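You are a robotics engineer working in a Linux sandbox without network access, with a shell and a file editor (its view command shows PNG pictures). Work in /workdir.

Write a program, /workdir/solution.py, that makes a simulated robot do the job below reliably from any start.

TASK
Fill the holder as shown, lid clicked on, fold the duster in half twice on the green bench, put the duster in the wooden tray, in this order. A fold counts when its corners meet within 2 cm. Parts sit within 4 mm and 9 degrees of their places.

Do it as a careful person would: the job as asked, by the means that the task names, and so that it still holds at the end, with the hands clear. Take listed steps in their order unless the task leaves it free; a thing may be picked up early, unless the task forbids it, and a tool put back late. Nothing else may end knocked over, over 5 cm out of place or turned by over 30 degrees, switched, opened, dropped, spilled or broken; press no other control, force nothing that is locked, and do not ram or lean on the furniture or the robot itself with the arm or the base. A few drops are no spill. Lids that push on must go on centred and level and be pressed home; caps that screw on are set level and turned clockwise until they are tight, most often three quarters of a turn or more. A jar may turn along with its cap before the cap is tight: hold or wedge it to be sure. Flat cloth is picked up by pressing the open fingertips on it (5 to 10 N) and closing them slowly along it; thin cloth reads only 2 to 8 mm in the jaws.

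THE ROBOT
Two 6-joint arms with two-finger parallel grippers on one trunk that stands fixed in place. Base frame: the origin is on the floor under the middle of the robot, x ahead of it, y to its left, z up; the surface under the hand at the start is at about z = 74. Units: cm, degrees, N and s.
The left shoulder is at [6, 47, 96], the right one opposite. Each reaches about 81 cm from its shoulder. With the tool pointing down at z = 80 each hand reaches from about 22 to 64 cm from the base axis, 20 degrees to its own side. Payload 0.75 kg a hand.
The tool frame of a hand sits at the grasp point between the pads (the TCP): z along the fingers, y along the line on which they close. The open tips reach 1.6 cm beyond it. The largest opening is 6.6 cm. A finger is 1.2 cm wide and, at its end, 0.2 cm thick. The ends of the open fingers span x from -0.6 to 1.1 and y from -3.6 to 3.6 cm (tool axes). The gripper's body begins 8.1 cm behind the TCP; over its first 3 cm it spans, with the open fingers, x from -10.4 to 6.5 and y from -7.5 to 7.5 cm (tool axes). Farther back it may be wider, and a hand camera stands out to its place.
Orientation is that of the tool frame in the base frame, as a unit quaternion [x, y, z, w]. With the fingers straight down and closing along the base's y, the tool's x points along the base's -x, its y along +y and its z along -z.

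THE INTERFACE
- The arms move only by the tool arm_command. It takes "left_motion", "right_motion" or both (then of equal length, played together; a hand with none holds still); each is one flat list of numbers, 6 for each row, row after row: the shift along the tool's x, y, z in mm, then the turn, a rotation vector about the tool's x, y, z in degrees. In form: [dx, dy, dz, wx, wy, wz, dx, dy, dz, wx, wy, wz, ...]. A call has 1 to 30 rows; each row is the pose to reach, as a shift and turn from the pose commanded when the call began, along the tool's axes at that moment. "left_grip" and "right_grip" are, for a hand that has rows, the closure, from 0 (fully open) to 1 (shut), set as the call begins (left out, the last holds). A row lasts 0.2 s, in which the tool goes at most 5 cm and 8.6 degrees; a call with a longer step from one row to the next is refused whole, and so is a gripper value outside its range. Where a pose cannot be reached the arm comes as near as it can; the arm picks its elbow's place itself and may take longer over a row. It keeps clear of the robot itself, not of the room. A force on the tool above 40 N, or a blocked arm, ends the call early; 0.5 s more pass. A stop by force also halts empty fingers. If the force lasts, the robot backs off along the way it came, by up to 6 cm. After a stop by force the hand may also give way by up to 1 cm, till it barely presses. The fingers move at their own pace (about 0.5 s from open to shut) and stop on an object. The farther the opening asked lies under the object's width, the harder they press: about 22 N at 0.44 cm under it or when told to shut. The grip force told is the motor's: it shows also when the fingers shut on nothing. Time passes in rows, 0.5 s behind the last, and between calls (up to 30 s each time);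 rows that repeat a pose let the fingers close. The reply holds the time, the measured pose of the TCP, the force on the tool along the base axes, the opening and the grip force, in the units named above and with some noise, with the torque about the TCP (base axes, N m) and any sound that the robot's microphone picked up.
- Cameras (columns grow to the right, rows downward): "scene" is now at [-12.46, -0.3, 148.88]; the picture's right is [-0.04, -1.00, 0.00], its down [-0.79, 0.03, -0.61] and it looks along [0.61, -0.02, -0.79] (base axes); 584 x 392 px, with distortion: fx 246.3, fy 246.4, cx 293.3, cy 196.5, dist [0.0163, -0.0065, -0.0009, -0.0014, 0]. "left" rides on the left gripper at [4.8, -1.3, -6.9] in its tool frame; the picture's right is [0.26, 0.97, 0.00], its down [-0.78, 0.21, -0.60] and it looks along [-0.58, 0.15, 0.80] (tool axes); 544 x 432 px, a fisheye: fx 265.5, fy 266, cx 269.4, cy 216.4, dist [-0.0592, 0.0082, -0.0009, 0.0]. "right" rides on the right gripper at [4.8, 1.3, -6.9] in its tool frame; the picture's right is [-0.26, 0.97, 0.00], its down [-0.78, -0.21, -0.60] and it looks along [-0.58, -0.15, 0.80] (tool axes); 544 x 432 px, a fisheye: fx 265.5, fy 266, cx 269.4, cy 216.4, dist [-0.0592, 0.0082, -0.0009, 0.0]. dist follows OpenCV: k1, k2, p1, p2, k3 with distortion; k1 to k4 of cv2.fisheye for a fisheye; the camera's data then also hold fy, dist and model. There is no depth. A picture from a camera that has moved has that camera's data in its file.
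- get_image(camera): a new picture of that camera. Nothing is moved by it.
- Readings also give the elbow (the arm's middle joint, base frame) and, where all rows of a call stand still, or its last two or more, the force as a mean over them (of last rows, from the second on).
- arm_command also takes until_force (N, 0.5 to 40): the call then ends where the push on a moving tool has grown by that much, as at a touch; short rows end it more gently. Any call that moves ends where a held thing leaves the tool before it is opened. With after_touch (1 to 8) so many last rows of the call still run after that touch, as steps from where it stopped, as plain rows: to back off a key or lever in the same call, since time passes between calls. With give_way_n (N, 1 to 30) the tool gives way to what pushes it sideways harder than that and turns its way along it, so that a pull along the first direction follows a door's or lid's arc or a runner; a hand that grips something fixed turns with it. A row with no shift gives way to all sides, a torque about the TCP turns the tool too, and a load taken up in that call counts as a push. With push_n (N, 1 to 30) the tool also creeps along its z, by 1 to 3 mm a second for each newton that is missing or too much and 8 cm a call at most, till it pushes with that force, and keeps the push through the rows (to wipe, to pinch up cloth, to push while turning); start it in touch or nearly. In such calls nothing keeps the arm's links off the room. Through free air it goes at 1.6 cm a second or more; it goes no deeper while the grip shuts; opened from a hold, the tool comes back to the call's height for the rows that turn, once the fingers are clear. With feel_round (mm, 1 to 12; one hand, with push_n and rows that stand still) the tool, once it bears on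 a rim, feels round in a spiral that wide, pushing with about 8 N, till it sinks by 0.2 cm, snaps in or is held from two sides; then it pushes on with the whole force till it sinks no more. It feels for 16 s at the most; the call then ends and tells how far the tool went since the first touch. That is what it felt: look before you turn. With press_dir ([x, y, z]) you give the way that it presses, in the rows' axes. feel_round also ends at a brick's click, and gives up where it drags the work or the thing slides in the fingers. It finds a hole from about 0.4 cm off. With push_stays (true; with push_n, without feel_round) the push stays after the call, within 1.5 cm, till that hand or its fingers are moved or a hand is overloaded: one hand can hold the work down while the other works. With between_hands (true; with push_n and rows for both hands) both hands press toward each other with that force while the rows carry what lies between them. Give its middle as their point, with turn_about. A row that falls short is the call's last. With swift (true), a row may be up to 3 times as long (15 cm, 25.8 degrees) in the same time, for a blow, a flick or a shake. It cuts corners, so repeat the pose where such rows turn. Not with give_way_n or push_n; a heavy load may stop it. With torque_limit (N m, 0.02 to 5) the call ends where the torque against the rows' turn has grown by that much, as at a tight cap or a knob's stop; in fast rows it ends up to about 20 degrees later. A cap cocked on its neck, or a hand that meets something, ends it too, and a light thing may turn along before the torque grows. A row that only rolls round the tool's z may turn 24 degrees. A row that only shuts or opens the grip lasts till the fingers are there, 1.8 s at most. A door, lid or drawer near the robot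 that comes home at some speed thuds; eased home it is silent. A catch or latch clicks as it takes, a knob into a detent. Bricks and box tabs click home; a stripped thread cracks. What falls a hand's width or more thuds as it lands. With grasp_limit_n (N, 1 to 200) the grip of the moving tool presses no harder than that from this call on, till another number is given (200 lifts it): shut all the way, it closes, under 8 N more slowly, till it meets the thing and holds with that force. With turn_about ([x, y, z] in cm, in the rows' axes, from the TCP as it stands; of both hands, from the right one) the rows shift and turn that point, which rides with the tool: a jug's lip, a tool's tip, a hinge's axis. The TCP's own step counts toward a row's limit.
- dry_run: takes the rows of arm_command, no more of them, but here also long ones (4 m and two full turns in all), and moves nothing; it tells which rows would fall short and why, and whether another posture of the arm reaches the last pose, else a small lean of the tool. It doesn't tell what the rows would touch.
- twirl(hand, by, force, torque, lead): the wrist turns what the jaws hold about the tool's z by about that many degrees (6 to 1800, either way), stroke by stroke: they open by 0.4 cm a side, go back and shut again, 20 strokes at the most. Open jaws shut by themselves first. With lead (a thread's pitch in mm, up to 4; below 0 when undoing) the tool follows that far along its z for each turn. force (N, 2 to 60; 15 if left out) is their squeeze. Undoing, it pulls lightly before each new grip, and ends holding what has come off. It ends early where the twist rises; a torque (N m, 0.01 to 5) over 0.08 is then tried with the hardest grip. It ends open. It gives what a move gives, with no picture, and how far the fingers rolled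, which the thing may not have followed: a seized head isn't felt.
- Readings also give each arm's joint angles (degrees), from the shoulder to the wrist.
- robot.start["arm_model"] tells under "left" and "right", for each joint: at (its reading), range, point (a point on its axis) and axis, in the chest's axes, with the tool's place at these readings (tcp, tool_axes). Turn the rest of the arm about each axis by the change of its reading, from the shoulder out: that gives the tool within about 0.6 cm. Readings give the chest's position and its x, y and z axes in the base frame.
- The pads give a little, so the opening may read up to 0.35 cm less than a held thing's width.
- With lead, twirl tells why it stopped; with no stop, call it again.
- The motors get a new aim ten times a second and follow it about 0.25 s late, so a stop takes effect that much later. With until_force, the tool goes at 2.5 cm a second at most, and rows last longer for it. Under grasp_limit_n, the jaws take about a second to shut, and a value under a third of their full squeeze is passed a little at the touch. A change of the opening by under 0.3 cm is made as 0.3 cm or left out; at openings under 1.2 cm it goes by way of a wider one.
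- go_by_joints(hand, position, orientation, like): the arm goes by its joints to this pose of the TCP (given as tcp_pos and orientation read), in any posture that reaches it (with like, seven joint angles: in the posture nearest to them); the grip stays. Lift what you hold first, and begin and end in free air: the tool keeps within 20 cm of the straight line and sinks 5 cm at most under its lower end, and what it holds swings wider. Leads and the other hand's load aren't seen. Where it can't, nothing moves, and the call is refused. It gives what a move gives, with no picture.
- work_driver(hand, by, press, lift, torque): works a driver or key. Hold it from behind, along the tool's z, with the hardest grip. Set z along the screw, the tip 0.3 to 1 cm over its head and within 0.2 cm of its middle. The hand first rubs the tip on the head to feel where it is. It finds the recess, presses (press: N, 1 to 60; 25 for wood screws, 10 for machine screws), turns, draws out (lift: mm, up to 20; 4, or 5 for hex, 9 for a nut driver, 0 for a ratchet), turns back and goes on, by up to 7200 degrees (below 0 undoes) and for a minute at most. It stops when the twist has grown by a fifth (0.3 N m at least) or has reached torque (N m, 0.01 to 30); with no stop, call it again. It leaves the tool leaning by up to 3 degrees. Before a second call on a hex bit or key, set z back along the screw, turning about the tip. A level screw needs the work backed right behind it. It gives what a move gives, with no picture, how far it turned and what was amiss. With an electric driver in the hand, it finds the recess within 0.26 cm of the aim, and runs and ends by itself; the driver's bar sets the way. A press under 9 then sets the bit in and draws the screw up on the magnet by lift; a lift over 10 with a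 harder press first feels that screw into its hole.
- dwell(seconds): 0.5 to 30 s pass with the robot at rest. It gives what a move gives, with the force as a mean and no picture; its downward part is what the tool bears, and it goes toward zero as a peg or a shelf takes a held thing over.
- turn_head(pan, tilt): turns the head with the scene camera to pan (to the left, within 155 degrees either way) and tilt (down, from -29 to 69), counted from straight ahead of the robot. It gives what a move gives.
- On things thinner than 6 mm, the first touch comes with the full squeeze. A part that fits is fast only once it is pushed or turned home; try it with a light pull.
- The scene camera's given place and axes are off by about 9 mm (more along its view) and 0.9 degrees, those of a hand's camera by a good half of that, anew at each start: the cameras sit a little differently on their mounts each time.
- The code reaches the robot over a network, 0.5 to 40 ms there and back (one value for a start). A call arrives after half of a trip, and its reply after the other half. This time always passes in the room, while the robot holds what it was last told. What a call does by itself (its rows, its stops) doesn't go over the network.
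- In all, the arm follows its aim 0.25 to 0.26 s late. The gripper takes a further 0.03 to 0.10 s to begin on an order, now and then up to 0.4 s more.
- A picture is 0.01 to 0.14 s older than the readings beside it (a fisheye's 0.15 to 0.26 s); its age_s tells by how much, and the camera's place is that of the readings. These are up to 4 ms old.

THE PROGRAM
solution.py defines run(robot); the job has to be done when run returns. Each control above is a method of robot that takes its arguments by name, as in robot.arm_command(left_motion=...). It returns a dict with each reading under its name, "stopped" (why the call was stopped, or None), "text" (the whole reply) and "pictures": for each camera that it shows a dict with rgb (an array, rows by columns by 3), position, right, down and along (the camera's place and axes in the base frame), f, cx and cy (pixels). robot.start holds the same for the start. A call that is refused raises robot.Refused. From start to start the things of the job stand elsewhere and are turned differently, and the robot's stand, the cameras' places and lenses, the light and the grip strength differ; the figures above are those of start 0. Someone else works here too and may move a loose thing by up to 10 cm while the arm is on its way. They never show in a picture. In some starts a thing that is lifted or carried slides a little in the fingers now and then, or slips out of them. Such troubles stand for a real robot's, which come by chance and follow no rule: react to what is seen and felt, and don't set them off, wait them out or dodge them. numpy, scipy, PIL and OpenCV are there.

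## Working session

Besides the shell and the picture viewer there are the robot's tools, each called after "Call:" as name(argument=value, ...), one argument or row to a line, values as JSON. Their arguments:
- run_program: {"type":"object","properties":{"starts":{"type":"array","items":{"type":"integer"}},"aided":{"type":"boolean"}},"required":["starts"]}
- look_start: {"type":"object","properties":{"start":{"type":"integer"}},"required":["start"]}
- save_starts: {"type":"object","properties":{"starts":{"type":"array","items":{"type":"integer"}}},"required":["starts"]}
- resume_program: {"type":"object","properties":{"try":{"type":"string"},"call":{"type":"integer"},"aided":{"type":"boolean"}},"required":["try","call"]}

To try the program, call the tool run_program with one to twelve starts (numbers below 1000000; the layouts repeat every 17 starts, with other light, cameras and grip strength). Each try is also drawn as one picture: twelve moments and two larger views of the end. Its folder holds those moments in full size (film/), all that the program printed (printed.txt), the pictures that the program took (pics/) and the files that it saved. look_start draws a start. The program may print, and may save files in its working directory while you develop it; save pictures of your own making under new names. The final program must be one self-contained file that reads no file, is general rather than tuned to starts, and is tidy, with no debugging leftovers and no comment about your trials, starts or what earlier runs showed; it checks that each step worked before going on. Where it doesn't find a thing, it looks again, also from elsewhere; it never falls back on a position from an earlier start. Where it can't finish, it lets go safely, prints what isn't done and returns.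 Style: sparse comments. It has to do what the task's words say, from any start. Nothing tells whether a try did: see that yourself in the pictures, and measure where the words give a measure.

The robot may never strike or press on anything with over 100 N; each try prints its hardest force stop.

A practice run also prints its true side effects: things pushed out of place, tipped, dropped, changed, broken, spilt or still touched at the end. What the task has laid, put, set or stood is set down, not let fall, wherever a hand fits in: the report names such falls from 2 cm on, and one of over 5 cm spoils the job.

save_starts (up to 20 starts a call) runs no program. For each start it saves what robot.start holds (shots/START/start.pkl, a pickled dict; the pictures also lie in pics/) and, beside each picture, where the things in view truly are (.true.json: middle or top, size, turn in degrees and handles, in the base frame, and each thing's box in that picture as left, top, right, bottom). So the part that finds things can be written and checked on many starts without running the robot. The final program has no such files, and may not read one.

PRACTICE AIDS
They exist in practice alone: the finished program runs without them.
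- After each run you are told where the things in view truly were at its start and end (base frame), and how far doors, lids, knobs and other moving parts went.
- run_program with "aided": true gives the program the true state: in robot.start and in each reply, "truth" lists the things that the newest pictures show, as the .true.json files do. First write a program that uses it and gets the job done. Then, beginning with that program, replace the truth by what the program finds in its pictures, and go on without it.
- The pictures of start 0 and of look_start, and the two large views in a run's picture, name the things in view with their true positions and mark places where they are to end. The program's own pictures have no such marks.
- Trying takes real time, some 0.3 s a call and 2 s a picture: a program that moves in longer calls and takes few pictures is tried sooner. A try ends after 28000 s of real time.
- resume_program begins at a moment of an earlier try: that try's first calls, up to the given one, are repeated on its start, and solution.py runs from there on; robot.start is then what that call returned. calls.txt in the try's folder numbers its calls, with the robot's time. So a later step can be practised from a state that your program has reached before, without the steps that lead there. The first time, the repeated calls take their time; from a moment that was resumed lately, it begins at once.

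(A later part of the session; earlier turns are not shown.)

```bash
cd /workdir; cat src/fold.py
```

```text
PINCH = 4.5
INSET = 2.35
LOOKOUT = Pose(-10.5 * UP)
SLANTS = (0, -6, 5, 10, -10, 18, -18, 25, -25, 32, -32, 38, -38, 44, -44)
NEAREST = 21.5
SCOOP, BITE, ASIDE, LOW = 4.5, 2.2, 2.6, 0.15
TILT = 28
HIGH = 7
V = dict(far=2.35, lean=25, bite=2.2, aside=8.3, spread=0.0, ls=0.0, rs=0.0, gap=0.21, wide=4.5, force=7.0)


def crease_between(left, right):
    """The frame of a fold line: midway between the spots, its y toward the left hand's."""
    return standing(*(left + right)[:2] / 2, heading(left - right) - 90)


def pinch_spots(edges, first=3.0, second=3.0):
    a, b = (edge.mean(0) for edge in edges)
    return np.array([a + first * unit(b - a), b + second * unit(a - b)])


def extents(corners):
    """The outline's length ahead and across."""
    sides = np.linalg.norm(corners - np.roll(corners, 1, 0), axis=1)
    return sides[::2].mean(), sides[1::2].mean()


class Folder:
    """Folds by pinching the fold line at both ends, lifting till the halves hang together and laying them down."""

    def __init__(self, cell):
        self.cell, self.rig = cell, cell.rig
        self.left, self.right = self.arms = cell.rig.arms
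        self.hand, self.fist = hand_points(PINCH), hand_points(0.5)
        self.side = self.brink = self.view = self.outline = None
        self.misses = 0

    # ------------------------------------------------------------ planning

    def is_free(self, frame, xs, ys):
        """Whether this rectangle lies on the bench, clear of what stands there."""
        spots = frame(lattice(xs, ys, [0.0], 1.0))
        bench = sample(self.view.likeness("green yellow straw"), self.view.project(spots))
        near = spots[:, 0] < spots[:, 0].min() + 4
        return (bench[near] > 0.3).mean() > 0.97 and self.cell.clearance([Pose(1.5 * UP)], spots) > 0.8

    def workable(self, arm, tools, frames, *without):
        """Those of the tool poses, given in the frames, that the arm can keep through all of them."""
        body = self.hand[self.hand[:, 2] < -6]
        for tool in tools:
            poses = [frames[0] @ tool @ LOOKOUT] + [frame @ tool for frame in frames]
            hands = [self.hand] * 2 + [self.fist] * (len(poses) - 3) + [self.hand]
            if min(pose(body)[:, 2].min() for pose in poses) > BENCH + 1.3 and arm.spans(poses) and arm.keeps_to(poses) and \
                    all(self.cell.clearance([pose], hand, *without) > 1.3 for pose, hand in zip(poses, hands)):
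                yield tool

    def has_gap(self):
        """Whether the duster can hang between the robot and the bench."""
        return self.brink - 1.5 > NEAREST

    def stations(self, crease, landing):
        """The frames that the fold line passes from the bench up and round, and those on its way down."""
        drop = self.side / 2 - 2
        # The hem is drawn over the bench's edge, or else swept along the bench, so that all layers lie flat.
        x, z = (self.brink - 2.5, drop - 5) if self.has_gap() else (NEAREST, drop + 0.8)
        start, end = np.array([x - landing.p[0], 0, z]), np.array([drop - 2, 0, 4.0])
        down = [landing @ Pose(start + (end - start) * (t, 0, t ** 1.8)) for t in np.linspace(0, 1, 5)]
        over = down[0].at_height(BENCH + drop + 2.8)
        top = crease.shifted(4 * unit((over.p - crease.p) * (1, 1, 0))).at_height(over.p[2])
        return [crease, crease.shifted(6 * UP)] + [top.toward(over, share) for share in np.linspace(0, 1, 5)], down

    def plan_hands(self, spots, frames, layered=False):
        """Tool poses at two spots that keep the hands within reach and clear of each other through the frames."""
        axes = [[downward(side * yaw, lean) for lean in SLANTS for side in (1, -1)] for yaw in (-90, 90)]
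        if layered:
            axes[0] = [downward(-90, lean) for lean in (V['lean'], 20, 15)]
        options = [self.workable(arm, [fingertips(spot, R) for R in choices], frames)
                   for arm, spot, choices in zip(self.arms, frames[0].inverse()(spots), axes)]
        firsts = [next(choices, None) for choices in options]
        if not all(firsts):
            return None
        options = [[first, *itertools.islice(choices, 8)] for first, choices in zip(firsts, options)]
        for ranks in sorted(itertools.product(*(range(len(choices)) for choices in options)), key=lambda r: (layered * r[0], sum(r))):
            pair = [choices[rank] for choices, rank in zip(options, ranks)]
            clouds = [[(tool @ back)(self.hand) for tool in pair] for back in (Pose(), LOOKOUT)]
            if all(cKDTree(a).query(b, distance_upper_bound=3.0)[0].min() > 1.9 for a, b in clouds):
                return {arm: frames[0] @ tool for arm, tool in zip(self.arms, pair)}

    def plan_fold(self, spots, landing, layered=False):
        return self.plan_hands(spots, sum(self.stations(crease_between(*spots), landing), []), layered)

    def plan_second(self, near, far):
        """The landing and the hands for a strip with these long edges."""
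        spots, quarter = pinch_spots([near, far], 1.2, INSET), self.side / 4
        if self.plan_hands(spots, [crease_between(*spots)], True):
            for landing in (standing(near.mean(0)[0] + dx, y) for dx in (0, 2, -2) for y in (-5, -8, -2, 1, -11)):
                if self.is_free(landing, (-2, 2 * quarter + 1), (-quarter - 1, quarter + 1)):
                    hands = self.plan_fold(spots, landing, True)
                    if hands and self.plan_tow(landing @ Pose(quarter * AHEAD), (quarter, -quarter, 0)):
                        return landing, hands

    def landings(self):
        """Places for the first fold that leave the second one within reach."""
        half = self.side / 2
        places = sorted(itertools.product(np.arange(25, 44, 1.5), np.arange(-13, 13, 1.5)), key=lambda p: np.hypot(p[0] - 29.5, p[1] + 5))
        for landing in (standing(*place) for place in places):
            # The strip never lands quite where it is meant to.
            strips = [[landing([[dx, half + dy, 0], [dx, dy - half, 0]]) + slip * AHEAD for dx in (0.5, half)] for slip, dy in ((1, 1), (-0.5, 0))]
            if self.is_free(landing, (-2, half + 1), (-half - 0.5, half + 0.5)) and all(self.plan_second(*strip) for strip in strips):
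                yield landing

    def shifts(self, corners):
        """The moves by which the duster could be drawn over the bench, the shortest first."""
        yield 0 * AHEAD
        for shift in (turn([0, 0, way]) @ AHEAD * far for far in (3, 6, 9, 12) for way in (180, 155, 205, 135, 225, 90, -90, 0)):
            moved = corners + shift
            border = np.linspace(moved, np.roll(moved, 1, 0), 20).reshape(-1, 3)
            if self.cell.clearance([Pose(3 * UP)], border) > 0.5 and self.is_free(standing(*moved[:2].mean(0)[:2]), (1, 3), (-5, 5)):
                yield shift

    def plan_first(self, corners):
        """How far the duster must be drawn in first, the landing and the hands."""
        landings = list(itertools.islice(self.landings(), 3))
        for shift, landing in itertools.product(self.shifts(corners), landings):
            hands = self.plan_fold(pinch_spots([corners[[0, 3]], corners[[1, 2]]]) + shift, landing)
            if hands:
                return shift, landing, hands
        raise Trouble("the duster lies where the hands can't fold it")

    def plan_tow(self, packet, corner):
        """Frames and a grip that draw the packet into the tray by its closed corner; it follows like a trailer."""
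        tray, spot = self.cell.tray, np.add(corner, (-V['bite'], V['aside'], 0))
        axle = standing(*(-0.16 * (self.side / 2) ** 2 * spot / (spot @ spot))[:2], heading(spot), 0)
        start, t = packet @ axle, np.linspace(0, 1, 25)[:, None]
        tipped = packet @ Pose(spot, turn([0, TILT, 0])) @ Pose(-spot)
        goals = [tray.pose @ standing(0, 0, yaw, 0) @ Pose(-0.6 * unit(spot)) @ axle for yaw in range(0, 360, 90)]
        course = tray.pose.p - packet.p if np.linalg.norm(tray.pose.p - packet.p) > 12 else start.R[:, 0]
        for goal in sorted(goals, key=lambda goal: -goal.R[:, 0] @ course)[:2]:
            bend = min(8.0, 0.3 * np.linalg.norm(goal.p - start.p))
            knots = np.array([start.p, start.p + bend * start.R[:, 0], goal.p - bend * goal.R[:, 0], goal.p])
            curve = np.hstack([(1 - t) ** 3, 3 * t * (1 - t) ** 2, 3 * t * t * (1 - t), t ** 3]) @ knots
            ways = np.hstack([(1 - t) ** 2, 2 * t * (1 - t), t * t]) @ np.diff(knots, axis=0)
            frames = [standing(*p[:2], heading(way)) @ axle.inverse() for p, way in zip(curve, ways)]
            outside = np.minimum.accumulate([tray.depth_outside(tray.pose.inverse()(frame(spot) + 1.5 * UP)) for frame in frames])
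            rises = np.minimum(np.interp(outside, [1, 8], [HIGH, 1.2]), np.interp(np.linalg.norm(curve - goal.p, axis=1), [0, 7], [1.5, HIGH]))
            frames = [packet, tipped.shifted(packet.R @ (2.5, 0, 3)), tipped] + [frame.shifted(rise * UP) for frame, rise in zip(frames, rises)]
            tools = [fingertips(spot, downward(yaw, lean)) for lean in SLANTS for yaw in (-90, 90)]
            for tool in self.workable(self.right, tools, frames, tray):
                points = tray.pose.inverse()(np.concatenate([(frame @ tool)(hand_points(2.4)) for frame in frames]))
                if (np.abs(np.abs(points[points[:, 2] < tray.height + 0.6, :2]).max(1) - tray.half[0] + 0.35) > 1.0).all():
                    return frames, tool

    # ------------------------------------------------------------ seeing

    def survey(self, pan=0):
        self.rig.call("turn_head", pan=pan, tilt=52)
        self.view = self.cell.look()
        self.brink = self.brink or bench_edge(self.view)
        self.outline = Outline(self.view, self.cell.clutter())
        SNAP(self, "outline area %.0f ext %.1f %.1f" % (self.outline.area, *extents(self.outline.corners)), ())
        return self.outline

    def check_unmoved(self):
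        if not Outline(self.cell.look(), self.cell.clutter()).lies_within(self.outline):
            raise Setback("the duster no longer lies where it lay")

    def find_rim(self, view, edge, inward, depth):
        """The frame on an edge midway between the borders on both sides, as they run at that depth."""
        outline, across = Outline(view, self.cell.clutter()), np.cross(UP, inward)
        ends = [outline.crossing(edge.mean(0) + depth * inward, way) for way in (across, -across)]
        middles = [end - way * self.side / 2 for end, way in zip(ends, (across, -across)) if end is not None]
        rim = outline.crossing(np.mean(middles, 0), -inward, 2.5) if middles else None
        if rim is None or np.linalg.norm(rim - edge.mean(0)) > 3.5:
            raise Setback("the duster's edge is not where it should be")
        print("  rim", rim[:2], "ends", len(middles), np.ptp(np.array(middles) @ across))
        return standing(*rim[:2], heading(inward))

    def aim_at_layers(self, view, rim, tool):
        """The tool with its heel on the lower layer, which juts out, and its toe on the upper one."""
        lower, upper = layer_edges(view, rim, (-PINCH / 2, PINCH / 2))
        depths = np.maximum(upper - V['gap'] * abs(tool.R[2, 2] / tool.R[2, 0]) - 0.15 * self.misses, lower + 0.3)
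        print("  band", lower, upper - lower)
        R = turn([0, 0, np.clip(np.degrees((depths[0] - depths[1]) / PINCH), -4, 4)]) @ tool.R
        return Pose(rim(depths.mean() * AHEAD) - R @ HEEL, R)

    def is_lifted(self, rim):
        """Whether the left hand's camera sees the bare bench under that part of the edge."""
        view = self.cell.look(self.left)
        tones = sample(view.tones @ YELLOWNESS, view.project(rim(lattice((0.4, 0.9), (-0.6, 0.6), [0.1], 0.15))))
        print("  lifted", (tones > 0.15).mean())
        return (tones > 0.15).mean() < 0.7

    # ------------------------------------------------------------ handling

    def bear(self, arm, tool, force=7.0):
        """Sets both fingertips on the cloth evenly and presses with the shoulder and elbow, which keeps them level."""
        rig = self.rig
        rig.go(arm, tool.shifted(1.2 * UP), within=0.2)
        if arm.pose.gap(tool)[0] > 2.5:
            raise Setback(f"the {arm.side} hand can't get to the duster")
        goal, trim, extra = tool.shifted(0.2 * UP), np.zeros(6), 1.0
        for attempt in range(7):
            q = arm.joint_path([goal])[0]
            pose, axes, points = arm.chain(q)
            lever = -np.cross(axes, pose.p - points)[:, 2]
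            slack = DEAD_BAND * np.clip(lever / 8, -1, 1)
            lifted = arm.joint_path([goal.shifted(0.3 * UP)], q)[0] - slack
            load = extra * (lever * force / STIFFNESS + slack)
            rig.aim(arm, [lifted + trim] * (2 if attempt else 0) + [q + share * load + trim for share in (0.5, 0.8, 1, 1, 1)])
            tilt = np.degrees(np.arcsin(arm.pose.R[2, 1]))
            if 0.6 * force < arm.force[2] < 1.6 * force and abs(tilt) < 0.22:
                break
            goal = goal.at_height(arm.pose.p[2])
            extra += 0.2 * (int(arm.force[2] < 0.6 * force) - int(arm.force[2] > 1.6 * force))
            gain = np.cross(axes, tool.R[:, 1])[:, 2] * (0, 0, 0, 1, 1, 0)
            trim -= 0.8 * tilt * gain / (gain @ gain)
        print('   bear', attempt, arm.pose.p - tool.p, 'tilt', tilt, 'F', arm.force)

    def hover(self, tools):
        """Brings the hands over the duster, the right one from its own side."""
        self.rig.grip(self.arms, PINCH)
        self.cell.travel(self.left, tools[self.left], floor=84)
        self.cell.travel(self.right, tools[self.right].shifted(-10 * LEFT), floor=84)
        self.rig.go(self.right, tools[self.right])

    def withdraw(self):
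        for arm in self.arms:
            for shift in (8 * UP, 5 * UP + 3 * unit(arm.shoulder - arm.pose.p)):
                if arm.pose.p[2] < BENCH + 9:
                    with suppress(NoWay):
                        self.rig.go(arm, arm.pose.shifted(shift), step=1.5)
        with suppress(NoWay):
            self.rig.together({arm: [arm.pose.shifted(2 * UP + 7 * unit(arm.shoulder * LEFT))] for arm in self.arms})
        self.cell.park(*self.arms)

    def draw(self, corners, shift):
        """Slides the duster by pressing both hands on it behind its near edge."""
        inward, across = unit(corners[3] - corners[0]), unit(corners[0] - corners[1])
        shift = shift + unit(shift)
        for depth in (5, 7, 9, 11):
            spots = corners[:2].mean(0) + depth * inward + np.outer((10, -10), across)
            frame = crease_between(*spots)
            hands = self.plan_hands(spots, [frame, frame.shifted(shift), frame.shifted(shift + 10 * UP), frame.shifted(8 * UP)])
            if hands:
                self.hover({arm: tool.shifted(8 * UP) for arm, tool in hands.items()})
                self.rig.together({arm: [tool.shifted(1.5 * UP)] for arm, tool in hands.items()})
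                self.check_unmoved()
                for arm, tool in hands.items():
                    self.bear(arm, tool, 5.0)
                self.rig.together({arm: [arm.pose.shifted(shift * share - 0.4 * UP) for share in (0.1, 1)] for arm in self.arms},
                                  step=0.7, pressing=True)
                return
        raise Trouble("the duster can't be drawn within reach")

    def trailing(self, arm, frame, tool, tilt):
        """The tool in that frame, its fingers trailing by as much of tilt as the arm allows."""
        for angle in np.linspace(tilt, 0, 11):
            pose = frame @ Pose(R=turn([0, angle, 0])) @ tool
            if not angle or arm.spans([pose]) and arm.posture(pose) is not None and self.cell.clearance([pose], self.hand) > 1.3:
                return pose

    def carry(self, hands, frames, tilts=None):
        tilts = np.zeros((len(frames), 2)) if tilts is None else tilts
        goals = {arm: [self.trailing(arm, frame, hands[arm], tilt) for frame, tilt in zip(frames, column)]
                 for arm, column in zip(self.arms, np.transpose(tilts))}
        reply = self.rig.together(goals)
        return not reply["stopped"] and all(arm.pose.gap(goals[arm][-1])[0] < 2 and arm.width > 0.08 for arm in self.arms)

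    def pinch(self, edges, hands, layered):
        """Pinches the fold line at both ends and lifts it a little; gives its frame and the tools in that frame."""
        rig = self.rig
        self.hover({arm: tool @ LOOKOUT for arm, tool in hands.items()})
        inward = unit(edges[1].mean(0) - edges[0].mean(0))
        views = [self.cell.look(arm) for arm in self.arms]
        rims = [self.find_rim(*row) for row in zip(views, edges, (inward, -inward), (2.0, 6.5) if layered else (2.5, 2.5))]
        tools = {arm: fingertips(rim(INSET * AHEAD), hands[arm].R) for arm, rim in zip(self.arms, rims)}
        if layered:
            tools[self.left] = self.aim_at_layers(views[0], rims[0] @ Pose(V['ls'] * LEFT), hands[self.left])
            tools[self.right] = fingertips(rims[1]((V['far'], -V['rs'], 0)), hands[self.right].R)
            if V['wide'] != PINCH: rig.grip(self.left, V['wide'])
        rig.together({arm: [tool @ Pose(-2.5 * UP)] for arm, tool in tools.items()})
        self.check_unmoved()
        for arm, tool in tools.items():
            self.bear(arm, tool, V['force'] if layered and arm is self.left else 7.0)
        rig.grip(self.arms, 0, grasp_limit_n=30)
        SNAP(self, "pinched", ("left", "right") if layered else ())
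        crease = crease_between(*(tool(FINGERTIP) for tool in tools.values()))
        hands = {arm: crease.inverse() @ tool for arm, tool in tools.items()}
        if self.carry(hands, [crease.shifted(3 * UP)]) and (not layered or self.is_lifted(rims[0])):
            return crease, {arm: tool.shifted(layered * V['spread'] / 2 * side * LEFT) for (arm, tool), side in zip(hands.items(), (1, -1))}
        self.misses += layered and self.left.width > 0.08
        # Opening the fingers on the bench spreads the ridge out again.
        rig.together({arm: [tool.shifted(-0.3 * UP)] for arm, tool in tools.items()}, step=0.8, pressing=True)
        rig.grip(self.arms, OPEN)
        raise Setback("the duster is not in both hands")

    def fold(self, edges, landing, hands, layered):
        crease, hands = self.pinch(edges, hands, layered)
        up, down = self.stations(crease, landing)
        tilts = np.zeros((len(down), 2))
        if layered:
            # Trailing fingers bend the layers less, so that the upper ones don't run long.
            tilts = np.outer([0.3, 0.7, 1, 1, 1], (25, 15)) if self.has_gap() else np.linspace((45, 45), (25, 15), len(down))
        try:
            held = self.carry(hands, up[1:])
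            SNAP(self, "hanging", ())
            held &= self.carry(hands, down, tilts)
        finally:
            if max(arm.pose.p[2] for arm in self.arms) > BENCH + 9:
                self.carry(hands, down[-1:])
            self.rig.grip(self.arms, 3.3)
        self.carry(hands, [down[-1] @ Pose((1, 0, 4))])
        if not held:
            raise Setback("the duster has slipped from a hand")

    def fold_first(self, corners):
        shift, landing, hands = self.plan_first(corners)
        print("plan", shift, landing.p, DESC(hands))
        if shift.any():
            self.draw(corners, shift)
        else:
            self.fold([corners[[0, 3]], corners[[1, 2]]], landing, hands, False)

    def fold_second(self, corners):
        for shift in self.shifts(corners):
            plan = self.plan_second(corners[:2] + shift, corners[2:] + shift)
            if plan:
                print("plan", shift, plan[0].p, DESC(plan[1]))
                return self.draw(corners, shift) if shift.any() else self.fold([corners[:2], corners[2:]], *plan, True)
        raise Trouble("the folded duster lies where the hands can't fold it again")

    def scoop(self, tool, way):
        """Slides one finger in under the fold while the other comes straight down, so that no layer is dragged."""
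        rig, arm = self.rig, self.right
        across = turn(-TILT * np.cross(UP, way)) @ way
        grips = {width: tool.shifted(LOW * UP + width / 2 * across) for width in np.linspace(SCOOP, 1.4, 5)}
        rig.go(arm, grips[SCOOP].shifted(3 * UP))
        self.check_unmoved()
        rig.go(arm, grips.pop(SCOOP), step=1.0, within=0.15)
        for width, grip in grips.items():
            rig.go(arm, grip, right_grip=1 - width / OPEN)
        rig.grip(arm, 0, grasp_limit_n=30)

    def tow(self, packet):
        """Grips the packet by its last fold line, which is ahead in its frame, and draws it into the tray."""
        cell, rig, arm, quarter = self.cell, self.rig, self.right, self.side / 4
        plan = self.plan_tow(packet, (quarter, -quarter, 0))
        if not plan:
            raise Trouble("the folded duster lies where the hand can't draw it into the tray")
        rig.grip(arm, SCOOP)
        cell.travel(arm, packet @ plan[1] @ LOOKOUT, floor=82)
        outline, flat = Outline(cell.look(arm), cell.clutter(), packet.p[2] + 1.0), packet.at_height(BENCH)
        rims = [outline.crossing(flat((4.5, max(V['aside'] - quarter, -4.5), 0)), way) for way in (flat.R[:, 0], -flat.R[:, 1])]
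        if any(rim is None for rim in rims):
            raise Setback("the duster's corner is not to be seen")
        frames, tool = self.plan_tow(packet, (*flat.inverse()(rims).diagonal(), 0)) or plan
        print("tow", packet.p, flat.inverse()(rims).diagonal(), DESC({arm: packet @ tool}), heading(frames[-1].R[:, 0]))
        cell.travel(arm, packet @ tool @ LOOKOUT, floor=82)
        self.scoop(frames[2] @ tool, packet.R[:, 0])
        SNAP(self, "gripped", ("right",))
        try:
            if arm.width < 0.08 or rig.go(arm, *[frame @ tool for frame in frames[3:]], step=2.0)["stopped"]:
                raise Setback("the folded duster is not in the hand")
            SNAP(self, "towed", ("right",))
        finally:
            rig.grip(arm, 2.4)
        return frames[-1]

    # ------------------------------------------------------------ the steps

    def count_folds(self, outline):
        """How often the duster is folded, going by its outline."""
        shares = np.array(extents(outline.corners)) / self.side
        for folds, shape in enumerate(((1, 1), (0.5, 1), (0.5, 0.5))):
            if np.abs(shares / shape - 1).max() < 0.2 and outline.area > 0.8 * np.prod(shares * self.side):
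                return folds
        raise Trouble("the duster lies rumpled")

    def fold_twice(self):
        self.side = max(extents(self.survey().corners)) + 0.2
        for _ in range(10):
            folds = self.count_folds(self.outline)
            if folds == 2:
                return
            try:
                self.fold_second(self.outline.box()) if folds else self.fold_first(self.outline.corners)
            except Setback as setback:
                print("  SETBACK", setback)
            self.withdraw()
            self.survey()
        raise Trouble("the duster can't be picked up")

    def stow(self):
        tray, yaw = self.cell.tray, 0.0
        for _ in range(2):
            corners = self.outline.corners
            inside = np.abs(tray.pose.inverse()(corners)[:, :2]).max()
            print("inside", inside, tray.pose.inverse()(corners.mean(0))[:2], wrap(heading(corners[3] + corners[2] - corners[0] - corners[1]) - heading(tray.pose.R[:, 0]), 90))
            if inside < tray.half[0] - 0.3:
                return
            sides = corners[[3, 2]] - corners[[0, 1]]
            yaw += wrap(heading(sides.sum(0) + np.cross(corners[0] + corners[3] - corners[1] - corners[2], UP)) - yaw, 90)
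            try:
                yaw = heading(self.tow(standing(*corners.mean(0)[:2], yaw)).R[:, 0])
            except Setback as setback:
                print("  SETBACK", setback)
            self.withdraw()
            self.survey(-25)
        raise Trouble("the duster does not lie inside the tray")
```

```bash
cd /workdir; cat src/core.py; cat src/cell.py
```

```text
"""Fills the polish holder, folds the duster twice and lays it in the tray (cm, degrees, N)."""
import itertools
from contextlib import suppress

import cv2
import numpy as np
from scipy.spatial import cKDTree
from scipy.spatial.transform import Rotation

BENCH = 74.0
AHEAD, LEFT, UP = np.eye(3)
OPEN = 6.6
TIP = 1.65


class Trouble(Exception):
    """A step that could not be done."""


class Setback(Trouble):
    """A step that went wrong and is worth another try."""


class NoWay(Setback):
    """A move that the arm can't make; nothing has been moved."""


# ---------------------------------------------------------------- geometry

def turn(vector):
    return cv2.Rodrigues(np.radians(np.asarray(vector, float)))[0]


def turn_of(matrix):
    return Rotation.from_matrix(matrix).as_rotvec(degrees=True)


def unit(v):
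    v = np.asarray(v, float)
    return v / (np.linalg.norm(v, axis=-1, keepdims=True) + 1e-12)


def heading(v):
    return float(np.degrees(np.arctan2(v[1], v[0])))


def wrap(angle, period=360.0):
    return (angle + period / 2) % period - period / 2


class Pose:
    def __init__(self, p=(0, 0, 0), R=None):
        self.p = np.array(p, float)
        self.R = np.eye(3) if R is None else np.array(R, float)

    def __matmul__(self, other):
        return Pose(self(other.p), self.R @ other.R)

    def __call__(self, points):
        return np.asarray(points, float) @ self.R.T + self.p

    def inverse(self):
        return Pose(-self.R.T @ self.p, self.R.T)

    def shifted(self, shift):
        return Pose(self.p + shift, self.R)

    def at_height(self, z):
        return Pose([self.p[0], self.p[1], z], self.R)

    def nudged(self, x):
        return Pose(self.p + x[:3], turn(x[3:6]) @ self.R)

    def toward(self, other, share):
        spin = turn_of(other.R @ self.R.T)
        return Pose(self.p + share * (other.p - self.p), turn(share * spin) @ self.R)

    def gap(self, other):
        return np.linalg.norm(other.p - self.p), np.linalg.norm(turn_of(other.R @ self.R.T))


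def standing(x, y, yaw=0.0, z=BENCH):
    return Pose([x, y, z], turn([0, 0, yaw]))


def downward(yaw=0.0, lean=0.0):
    """Tool axes with the fingers down, the camera facing yaw and the tips swung that way by lean."""
    return turn([0, 0, yaw]) @ turn([0, -lean, 0]) @ np.diag([-1.0, 1.0, -1.0])


def line(a, b, step=3.0):
    far, spin = a.gap(b)
    n = int(max(1, np.ceil(far / step), np.ceil(spin / 5.5)))
    return [a.toward(b, (i + 1) / n) for i in range(n)]


# ---------------------------------------------------------------- arms

JOINTS = [0, 1, 3, 4, 5, 6]
DEAD_BAND = np.array([0.27, 0.63, 0.38, 0.04, 0.04, 0.28])
SAG = np.array([0.0, -0.27, 0.0, 0.0, 0.0, 0.0])


class Arm:
    """Kinematics of one arm, with the joint and camera offsets that calibration finds."""

    def __init__(self, start, side):
        model = start["arm_model"][side]
        chest = Pose(start["chest position"], np.array(start["chest axes"]).T)
        self.side = side
        self.zero = np.array(model["at"])[JOINTS]
        self.limits = np.array(model["range"])[JOINTS]
        self.points = chest(np.array(model["point"])[JOINTS])
        self.axes = unit(np.array(model["axis"])[JOINTS] @ chest.R.T)
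        tool_axes = Rotation.from_matrix(np.array(model["tool_axes"]).T).as_matrix()
        self.tool = chest @ Pose(model["tcp"], tool_axes)
        self.shoulder = self.points[1]
        self.wrist = self.tool.inverse()(self.points[4])
        self.span = np.linalg.norm(np.diff(self.points[[1, 2, 4]], axis=0), axis=1).sum()
        self.offsets = np.zeros(6)
        self.lag = np.zeros(6)
        self.read(start)
        self.mount = self.forward(self.q).inverse() @ camera_pose(start["pictures"][side])
        self.eye = self.mount

    def read(self, reply):
        side = self.side
        told = Pose(reply[side + "_tcp_pos"], Rotation.from_quat(reply[side + "_orientation"]).as_matrix())
        self.q = self.solve(told, np.array(reply[side + "_joint angles"])[JOINTS])[0]
        self.width = reply[side + "_width"]
        self.force = np.array(reply.get(side + "_mean force", reply[side + "_wrist_force"]))

    def chain(self, q):
        frame, axes, points = Pose(), [], []
        for axis, point, angle in zip(self.axes, self.points, q - self.zero):
            axes.append(frame.R @ axis)
            points.append(frame(point))
            R = turn(axis * angle)
            frame = frame @ Pose(point - R @ point, R)
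        return frame @ self.tool, np.array(axes), np.array(points)

    def forward(self, q):
        return self.chain(q)[0]

    def solve(self, goal, q):
        q = np.array(q, float)
        for _ in range(40):
            pose, axes, points = self.chain(q)
            J = np.c_[np.cross(axes, pose.p - points), 10 * axes].T
            error = np.r_[goal.p - pose.p, 10 * np.radians(turn_of(goal.R @ pose.R.T))]
            if np.abs(error).max() < 2e-3:
                return q, True
            step = np.degrees(np.linalg.solve(J.T @ J + 0.02 * np.eye(6), J.T @ error))
            q += step * min(1.0, 20.0 / np.abs(step).max())
        return q, False

    @property
    def pose(self):
        return self.forward(self.q + self.offsets)

    def posture(self, pose, seed=None, easy=False):
        """Joint readings that put the tool at pose, or None; easy leaves room for corrections."""
        if not self.spans([pose], 0.0):
            return None
        if seed is None:
            waist = heading(pose.p - self.shoulder) - heading(self.tool.p - self.shoulder)
            seed = np.array([self.zero[0] + waist * self.axes[0][2], 25, 85, 0, 70, 0.0])
            seed[5] = wrap(turn_of(self.forward(seed).R.T @ pose.R)[2] * (self.axes[5] @ self.tool.R[:, 2]))
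        q, found = self.solve(pose, seed + self.offsets)
        q = q - self.offsets
        spare = np.array([8, 4, 8, 12, 12, 12]) if easy else 1.5
        inside = (q > self.limits[:, 0] + spare).all() and (q < self.limits[:, 1] - spare).all()
        return q if found and inside and q[2] > (26 if easy else 9) and q[4] > (18 if easy else 8) else None

    def spans(self, poses, spare=0.75):
        return all(np.linalg.norm(pose(self.wrist) - self.shoulder) < self.span - spare for pose in poses)

    def keeps_to(self, poses):
        """Whether the arm can go through the poses without changing its posture."""
        q = None
        for pose in poses:
            q = self.posture(pose, q)
            if q is None or np.abs(q - self.limits.mean(1))[-1] > np.ptp(self.limits[-1]) / 2 - 10:
                return False
        return True

    def joint_path(self, poses, q=None):
        path, q = [], self.q if q is None else q
        for pose in poses:
            q = self.posture(pose, q)
            if q is None:
                raise NoWay(f"the {self.side} hand can't reach {pose.p.round(1)}")
            path.append(q)
        return path

    def rows(self, path, settle):
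        """Rows that lead each joint by its dead band, so that the tool itself follows the path."""
        last, lead, aims = self.q, np.zeros(6), []
        for q in path:
            lead = np.where(np.abs(q - last) > 0.02, np.sign(q - last) * DEAD_BAND, lead)
            aims.append(q + lead)
            last = q
        if settle:
            aims += [aims[-1], aims[-1], last]
        return self.aiming(aims)

    def aiming(self, aims):
        base = self.forward(self.q + self.lag + SAG).inverse()
        steps = [base @ self.forward(aim + SAG) for aim in aims]
        self.aim = aims[-1]
        return [float(v) for s in steps for v in np.r_[10 * s.p, turn_of(s.R)]]


def camera_pose(picture):
    axes = np.array([picture["right"], picture["down"], picture["along"]]).T
    return Pose(picture["position"], Rotation.from_matrix(axes).as_matrix())


class Rig:
    def __init__(self, robot):
        self.robot = robot
        self.left, self.right = Arm(robot.start, "left"), Arm(robot.start, "right")
        self.arms = (self.left, self.right)
        self.heard = ""

    def call(self, control, **arguments):
        try:
            reply = getattr(self.robot, control)(**arguments)
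        except self.robot.Refused as refusal:
            raise Trouble(f"{control} was refused: {refusal}")
        for arm in self.arms:
            arm.read(reply)
        self.heard += str(reply.get("heard") or "")
        return reply

    def play(self, paths, settle=True, pressing=False, **options):
        """Runs joint paths of equal length; pressing keeps what the arms fell short as their lag."""
        count = len(next(iter(paths.values())))
        for first in range(0, count, 26):
            final = first + 26 >= count
            motions = {arm.side + "_motion": arm.rows(path[first:first + 26], settle and final)
                       for arm, path in paths.items()}
            before = {arm: arm.q for arm in paths}
            reply = self.call("arm_command", **motions, **options)
            for arm, path in paths.items():
                if reply["stopped"]:
                    arm.lag = np.clip(arm.q - before[arm], -DEAD_BAND, DEAD_BAND)
                elif pressing or not (settle and final):
                    arm.lag = arm.aim - arm.q
                else:
                    arm.lag = np.clip(0.4 * (arm.aim - arm.q), -0.2, 0.2)
            if reply["stopped"]:
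                break
        return reply

    def aim(self, arm, aims):
        """Gives the motors these angles as they are, to press with."""
        reply = self.call("arm_command", **{arm.side + "_motion": arm.aiming(aims)})
        arm.lag = np.zeros(6) if reply["stopped"] else arm.aim - arm.q
        return reply

    def follow(self, arm, poses, step=3.0, **options):
        path, last = [], arm.pose
        for pose in poses:
            path += line(last, pose, step)
            last = pose
        return self.play({arm: arm.joint_path(path)}, **options)

    def together(self, goals, step=1.5, **options):
        """Moves the hands through their lists of poses in step with each other."""
        paths = {arm: [arm.pose] for arm in goals}
        for poses in zip(*goals.values()):
            n = max(len(line(path[-1], pose, step)) for path, pose in zip(paths.values(), poses))
            for path, pose in zip(paths.values(), poses):
                path += [path[-1].toward(pose, (i + 1) / n) for i in range(n)]
        return self.play({arm: arm.joint_path(path[1:]) for arm, path in paths.items()}, **options)

    def go(self, arm, *poses, within=None, **options):
        before = arm.force
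        reply = self.follow(arm, poses, **options)
        for _ in range(4 if within else 0):
            far, spin = arm.pose.gap(poses[-1])
            if reply["stopped"] or far + spin / 8 < within or np.linalg.norm(arm.force - before) > 8:
                break
            reply = self.follow(arm, poses[-1:])
        return reply

    def grip(self, arms, width, **options):
        for arm in [arms] if isinstance(arms, Arm) else arms:
            options.update({arm.side + "_motion": [0.0] * 6, arm.side + "_grip": float(np.clip(1 - width / OPEN, 0, 1))})
        return self.call("arm_command", **options)

    def push(self, arm, force, rows, **options):
        """Bears straight down with that force while the rows stand still."""
        down = [float(v) for v in -UP @ arm.pose.R]
        reply = self.call("arm_command", **{arm.side + "_motion": [0.0] * 6 * rows}, push_n=force, press_dir=down, **options)
        arm.lag = np.zeros(6)
        return reply


# ---------------------------------------------------------------- the bench and what stands on it

HEADROOM = 89.5


def lattice(xs, ys, zs, spacing=1.1):
    axes = [np.linspace(low, high, 1 + int(np.ceil((high - low) / spacing))) for low, high in (xs, ys)]
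    return np.array(np.meshgrid(*axes, zs)).reshape(3, -1).T


def hand_points(width):
    """Points over the gripper, its camera and the wrist, in the tool frame."""
    levels = [row[2] for row in FINGER][::-1]
    xs, ys = (np.array([row[i] for row in FINGER])[::-1] for i in (0, 1))
    finger = np.array([[x, y + width / 2, z] for z in np.arange(TIP, -6.6, -0.68)
                       for x in np.linspace(*(np.interp(z, levels, column) for column in xs.T), 4)
                       for y in (np.interp(z, levels, column) for column in ys.T)])
    rail, lens = lattice((-1.8, 1.9), (-7.7, 7.7), [-7.1, -9.9]), lattice((4, 6.5), (-3, 3), [-6.6])
    bracket, box = lattice((-3.6, -2.5), (-2.6, 2.6), [-8.1]), lattice((-10.8, -5), (-2.7, 2.7), [-9.3])
    return np.vstack([finger, finger * (1, -1, 1), rail, lens, bracket, box, lattice((-11.5, 4), (-3, 3), [-12, -18], 3)])


def lying(part, spot, yaw):
    """The part on its side over spot, its top toward yaw."""
    R = turn([0, 0, yaw]) @ turn([0, 90, 0])
    return Pose(spot + part.radius * UP - part.height / 2 * R[:, 2], R)


def is_lying(pose):
    return pose.R[2, 2] < 0.7


class Cell:
    """What the robot knows of the bench, and the moves that keep clear of it."""

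    def __init__(self, robot):
        self.robot = robot
        self.rig = Rig(robot)
        self.holder, self.tray, self.leaflet = Holder(), Tray(), Leaflet()
        self.parts = make_parts()
        self.seated = []
        self.survey = None

    def bodies(self, *without):
        return [body for body in (self.holder, self.tray, self.leaflet, *self.parts)
                if body.pose is not None and body not in without]

    def clutter(self):
        return self.bodies(self.holder, self.tray, self.leaflet)

    def look(self, arm=None):
        camera = arm.side if arm else "scene"
        view = View(self.robot.get_image(camera=camera)["pictures"][camera], arm)
        if self.survey and not arm:
            view.pose = self.survey.head_pose(view)
        return view

    def clearance(self, poses, points, *without):
        spots = np.concatenate([pose(points) for pose in poses])
        gaps = [body.depth_outside(body.pose.inverse()(spots)).min() for body in self.bodies(*without)]
        trunk = np.maximum(spots[:, 0] - 18, spots[:, 2] - 83.5).min()
        return min([trunk] + gaps)

    def leg(self, arm, q, goal, points, load, floor):
        """A joint path from q up, across and down, at the lowest height over floor that clears everything."""
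        start = arm.forward(q + arm.offsets)
        for height in np.arange(max(floor, min(start.p[2], goal.p[2])), 108, 1.0):
            up, over = (pose.at_height(max(height, pose.p[2])) for pose in (start, goal))
            first, last = arm.posture(up, q) if height > start.p[2] else q, arm.posture(over)
            if first is None or last is None:
                continue
            poses = [arm.forward(first + (last - first) * s + arm.offsets) for s in np.linspace(0, 1, 33)]
            far, spin = 32 * np.max([a.gap(b) for a, b in zip(poses, poses[1:])], 0)
            n = int(np.ceil(max(far / 3.5, spin / 6.5, np.abs(last - first).max() / 6, 1)))
            low = min(pose(points)[:, 2].min() for pose in poses)
            if low > max(BENCH + 1.2, floor - 3.5) and self.clearance(poses, points, load) > 1.3:
                rise = arm.joint_path(line(start, up), q) if height > start.p[2] + 0.3 else []
                fall = arm.joint_path(line(over, goal), last) if height > goal.p[2] + 0.3 else []
                return rise + [first + (last - first) * i / n for i in range(n + 1)] + fall

    def route(self, arm, goal, load, floor):
        """The direct way to goal, else one by a place nearer to the shoulder, where the arm can rise higher."""
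        points = hand_points(arm.width)
        if load:
            points = np.r_[points, load.held(load.solid())]
        path = self.leg(arm, arm.q, goal, points, load, floor)
        for end, yaw in [(end, yaw) for yaw in (0, 35, -35, 70, -70) for end in (goal, arm.pose)]:
            if path:
                return path
            via = end.shifted(11 * turn([0, 0, yaw]) @ unit((arm.shoulder - end.p) * (1, 1, 0)))
            if arm.posture(via) is not None and self.clearance(line(via.at_height(100), via, 1.5), points, load) > 1.3:
                first = self.leg(arm, arm.q, via, points, load, floor)
                second = first and self.leg(arm, first[-1], goal, points, load, floor)
                path = second and first + second
        raise NoWay(f"the {arm.side} hand has no clear way to {goal.p.round(1)}")

    def travel(self, arm, goal, load=None, floor=HEADROOM, **options):
        return self.rig.play({arm: self.route(arm, goal, load, floor)}, **options)

    def vantage(self, arm, spot, yaw=0.0, lean=0.0):
        """Moves to the nearest free pose to the one given, and takes a picture there."""
        back = unit((arm.shoulder - spot) * (1, 1, 0))
        for retreat in (0, 2, -2, 4, -4, 6, -6, 9, -9, 12, 16, 20):
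            pose = Pose(spot + retreat * back, downward(yaw, lean))
            if arm.spans([pose], 1.5) and arm.posture(pose) is not None and self.clearance([pose], hand_points(OPEN)) > 2.5:
                with suppress(NoWay):
                    self.travel(arm, pose)
                    break
        return self.look(arm)

    def park(self, *arms):
        for arm in arms:
            self.travel(arm, Pose([30, 1.1 * arm.shoulder[1], 102], downward()))

    # ------------------------------------------------------------ first looks

    def find_fixture(self, body, view, xs, ys, yaws):
        others = self.bodies(body)
        score, pose = search(body, [view], xs, ys, [turn([0, 0, yaw]) for yaw in yaws], others=others)
        pose = search_near(body, [view], pose, 1.5, 0.5, range(-6, 7, 2), others)[1]
        fits = [Fit(body, [view], pose, [2, 2, 1.5, 1, 1, 5], reaches) for reaches in ((8, 6, 4, 3, 2, 1.5), (4, 3, 2, 1.5))]
        fit = max(fits, key=lambda fit: fit.support)
        print(body.name, round(score, 2), round(fit.support, 2), fit.pose.p)
        if score > 0.1 and fit.support > 0.5:
            body.pose = standing(*view.on_plane(fit.pose.p, BENCH)[:2], heading(fit.pose.R[:, 0]))

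    def take_stock(self):
        rig = self.rig
        unsure = [arm for arm in rig.arms if not find_eye(View(self.robot.start["pictures"][arm.side], arm))]
        self.park(*rig.arms)
        for arm in unsure:
            find_eye(self.look(arm))
        self.survey = Survey(rig.arms)
        for pan, tilt in ((0, 48), (15, 42), (-15, 55)):
            rig.call("turn_head", pan=pan, tilt=tilt)
            view = self.look()
            if self.holder.pose is None:
                self.find_fixture(self.holder, view, np.arange(30, 76), np.arange(-5, 66), range(-40, 41, 10))
            if self.tray.pose is None:
                self.find_fixture(self.tray, view, np.arange(28, 76, 1.5), np.arange(-72, 10, 1.5), range(-45, 45, 9))
            if self.leaflet.pose is None:
                self.find_fixture(self.leaflet, view, np.arange(45, 105, 1.5), np.arange(-10, 70, 2), range(-36, 37, 6))
            for landmark in self.bodies(self.leaflet):
                self.survey.sight(view, landmark)
            if self.holder.pose and self.tray.pose:
                return view
        raise Trouble("the holder or the tray is not to be seen")

    def calibrate(self, arm, own, other):
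        """Learns the arm's errors from looks at its own landmark and at the other arm's."""
        views, seen = [], 0
        for landmark, stations in (own, other):
            for x, y, z, yaw, lean in stations:
                views.append(self.vantage(arm, landmark.pose.p + (x, y, z), yaw, lean))
                if self.survey.sight(views[-1], landmark, rough=seen < 3):
                    seen += 1
                    self.survey.solve()
            if seen < 3:
                raise Trouble(f"the {arm.side} hand's camera can't make out the {landmark.name}")
        print(arm.side, seen, arm.offsets, self.survey.sizes.round(1))
        for view in views:
            view.refresh()
        return views

    # ------------------------------------------------------------ loose parts

    def refine(self, part, views, guess, settled=True):
        """How well the views bear out the part near guess, and its pose there (None if they don't)."""
        others = self.bodies(part, self.leaflet)
        fallen = is_lying(guess)
        spread = [0.5, 0.5, 0.2, 0.4, 0.4, 4 if fallen or part.symmetry else 0.01]
        if fallen and not settled:
            spread[2:5] = 0.6, 6, 6
        yaws = (-8, -4, 0, 4, 8) if fallen and not settled else (0,)
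        score, pose = search_near(part, views, guess, 0.6, 0.15, yaws, [o for o in others if o in self.parts])
        yaws = range(-45, 45, 15) if part.symmetry and not (fallen or settled) else (0,)
        starts = [guess] + [spun(part, pose, yaw) for yaw in yaws]
        fit = best_fit(Fit(part, views, start, spread, (5, 3, 2, 2), others, part.height / 2 * UP) for start in starts)
        print("  refine", part.name, score, fit.support, fit.expected, fit.pose.p, fit.pose.R[:, 2] if fallen else heading(fit.pose.R[:, 0]))
        return score + fit.support, fit.pose if score > 0 and fit.support > 0.4 and score + fit.support > 0.8 else None

    def locate(self, part, views):
        """Looks for the part on the bench and on the holder, standing or else lying."""
        part.pose, holder = None, self.holder
        x, y, _ = holder.pose.p
        spots = lattice((max(20, x - 40), x + 20), (y - 38, y + 34), [BENCH], 0.7)
        spots[holder.depth_outside(holder.pose.inverse()(spots + UP)) < 0, 2] += holder.height
        others = self.bodies(holder, self.leaflet)
        for other in others:
            spots = spots[other.depth_outside(other.pose.inverse()(spots + 0.6 * UP)) > 0.6 * part.radius]
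        scores = appearance(part, np.eye(3), spots, views)[0]
        found = [(0, None)]
        for _ in range(3):
            if max(merit for merit, _ in found) < 1.25:
                spot = spots[scores.argmax()]
                scores[np.linalg.norm(spots - spot, axis=1) < 4] = -1
                found.append(self.refine(part, views, Pose(spot), False))
        if max(merit for merit, _ in found) < 1.25 and part.height > part.radius:
            green = np.mean([sample(view.likeness("green"), view.project(spots + part.radius * UP)) for view in views], 0)
            guesses = []
            for pose in (lying(part, 0, yaw) for yaw in range(0, 360, 12)):
                feet = spots[green < 0.6] + pose.p
                scores = appearance(part, pose.R, feet, views, others)[0]
                guesses.append((-scores.max(), Pose(feet[scores.argmax()], pose.R)))
            found += [self.refine(part, views, guess, False) for _, guess in sorted(guesses, key=lambda pair: pair[0])[:3]]
        pose = max(found, key=lambda pair: pair[0] * bool(pair[1]))[1]
        if pose and part.symmetry and is_lying(pose) and part.last_seen is not None:
            # A stick's ends look alike; its foot is the one nearer to where it stood.
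            pose = min(pose, spun(part, pose, 180), key=lambda p: np.linalg.norm(p.p - part.last_seen))
        if pose:
            part.pose, part.last_seen = pose, pose.p

    def missing(self, parts, view):
        """Those of the parts that ought to show in the view, but don't."""
        gone = []
        for part in parts:
            others = [other for other in self.bodies(part) if other in self.parts]
            share = appearance(part, part.pose.R, part.pose.p[None], [view], others)[1][0]
            score = search_near(part, [view], part.pose, 0.6, 0.3, others=others)[0]
            print("    review", part.name, share, score) if share > 0.3 and score < 0.3 else None
            if share > 0.4 and score < 0.0:
                gone.append(part)
        return gone
```

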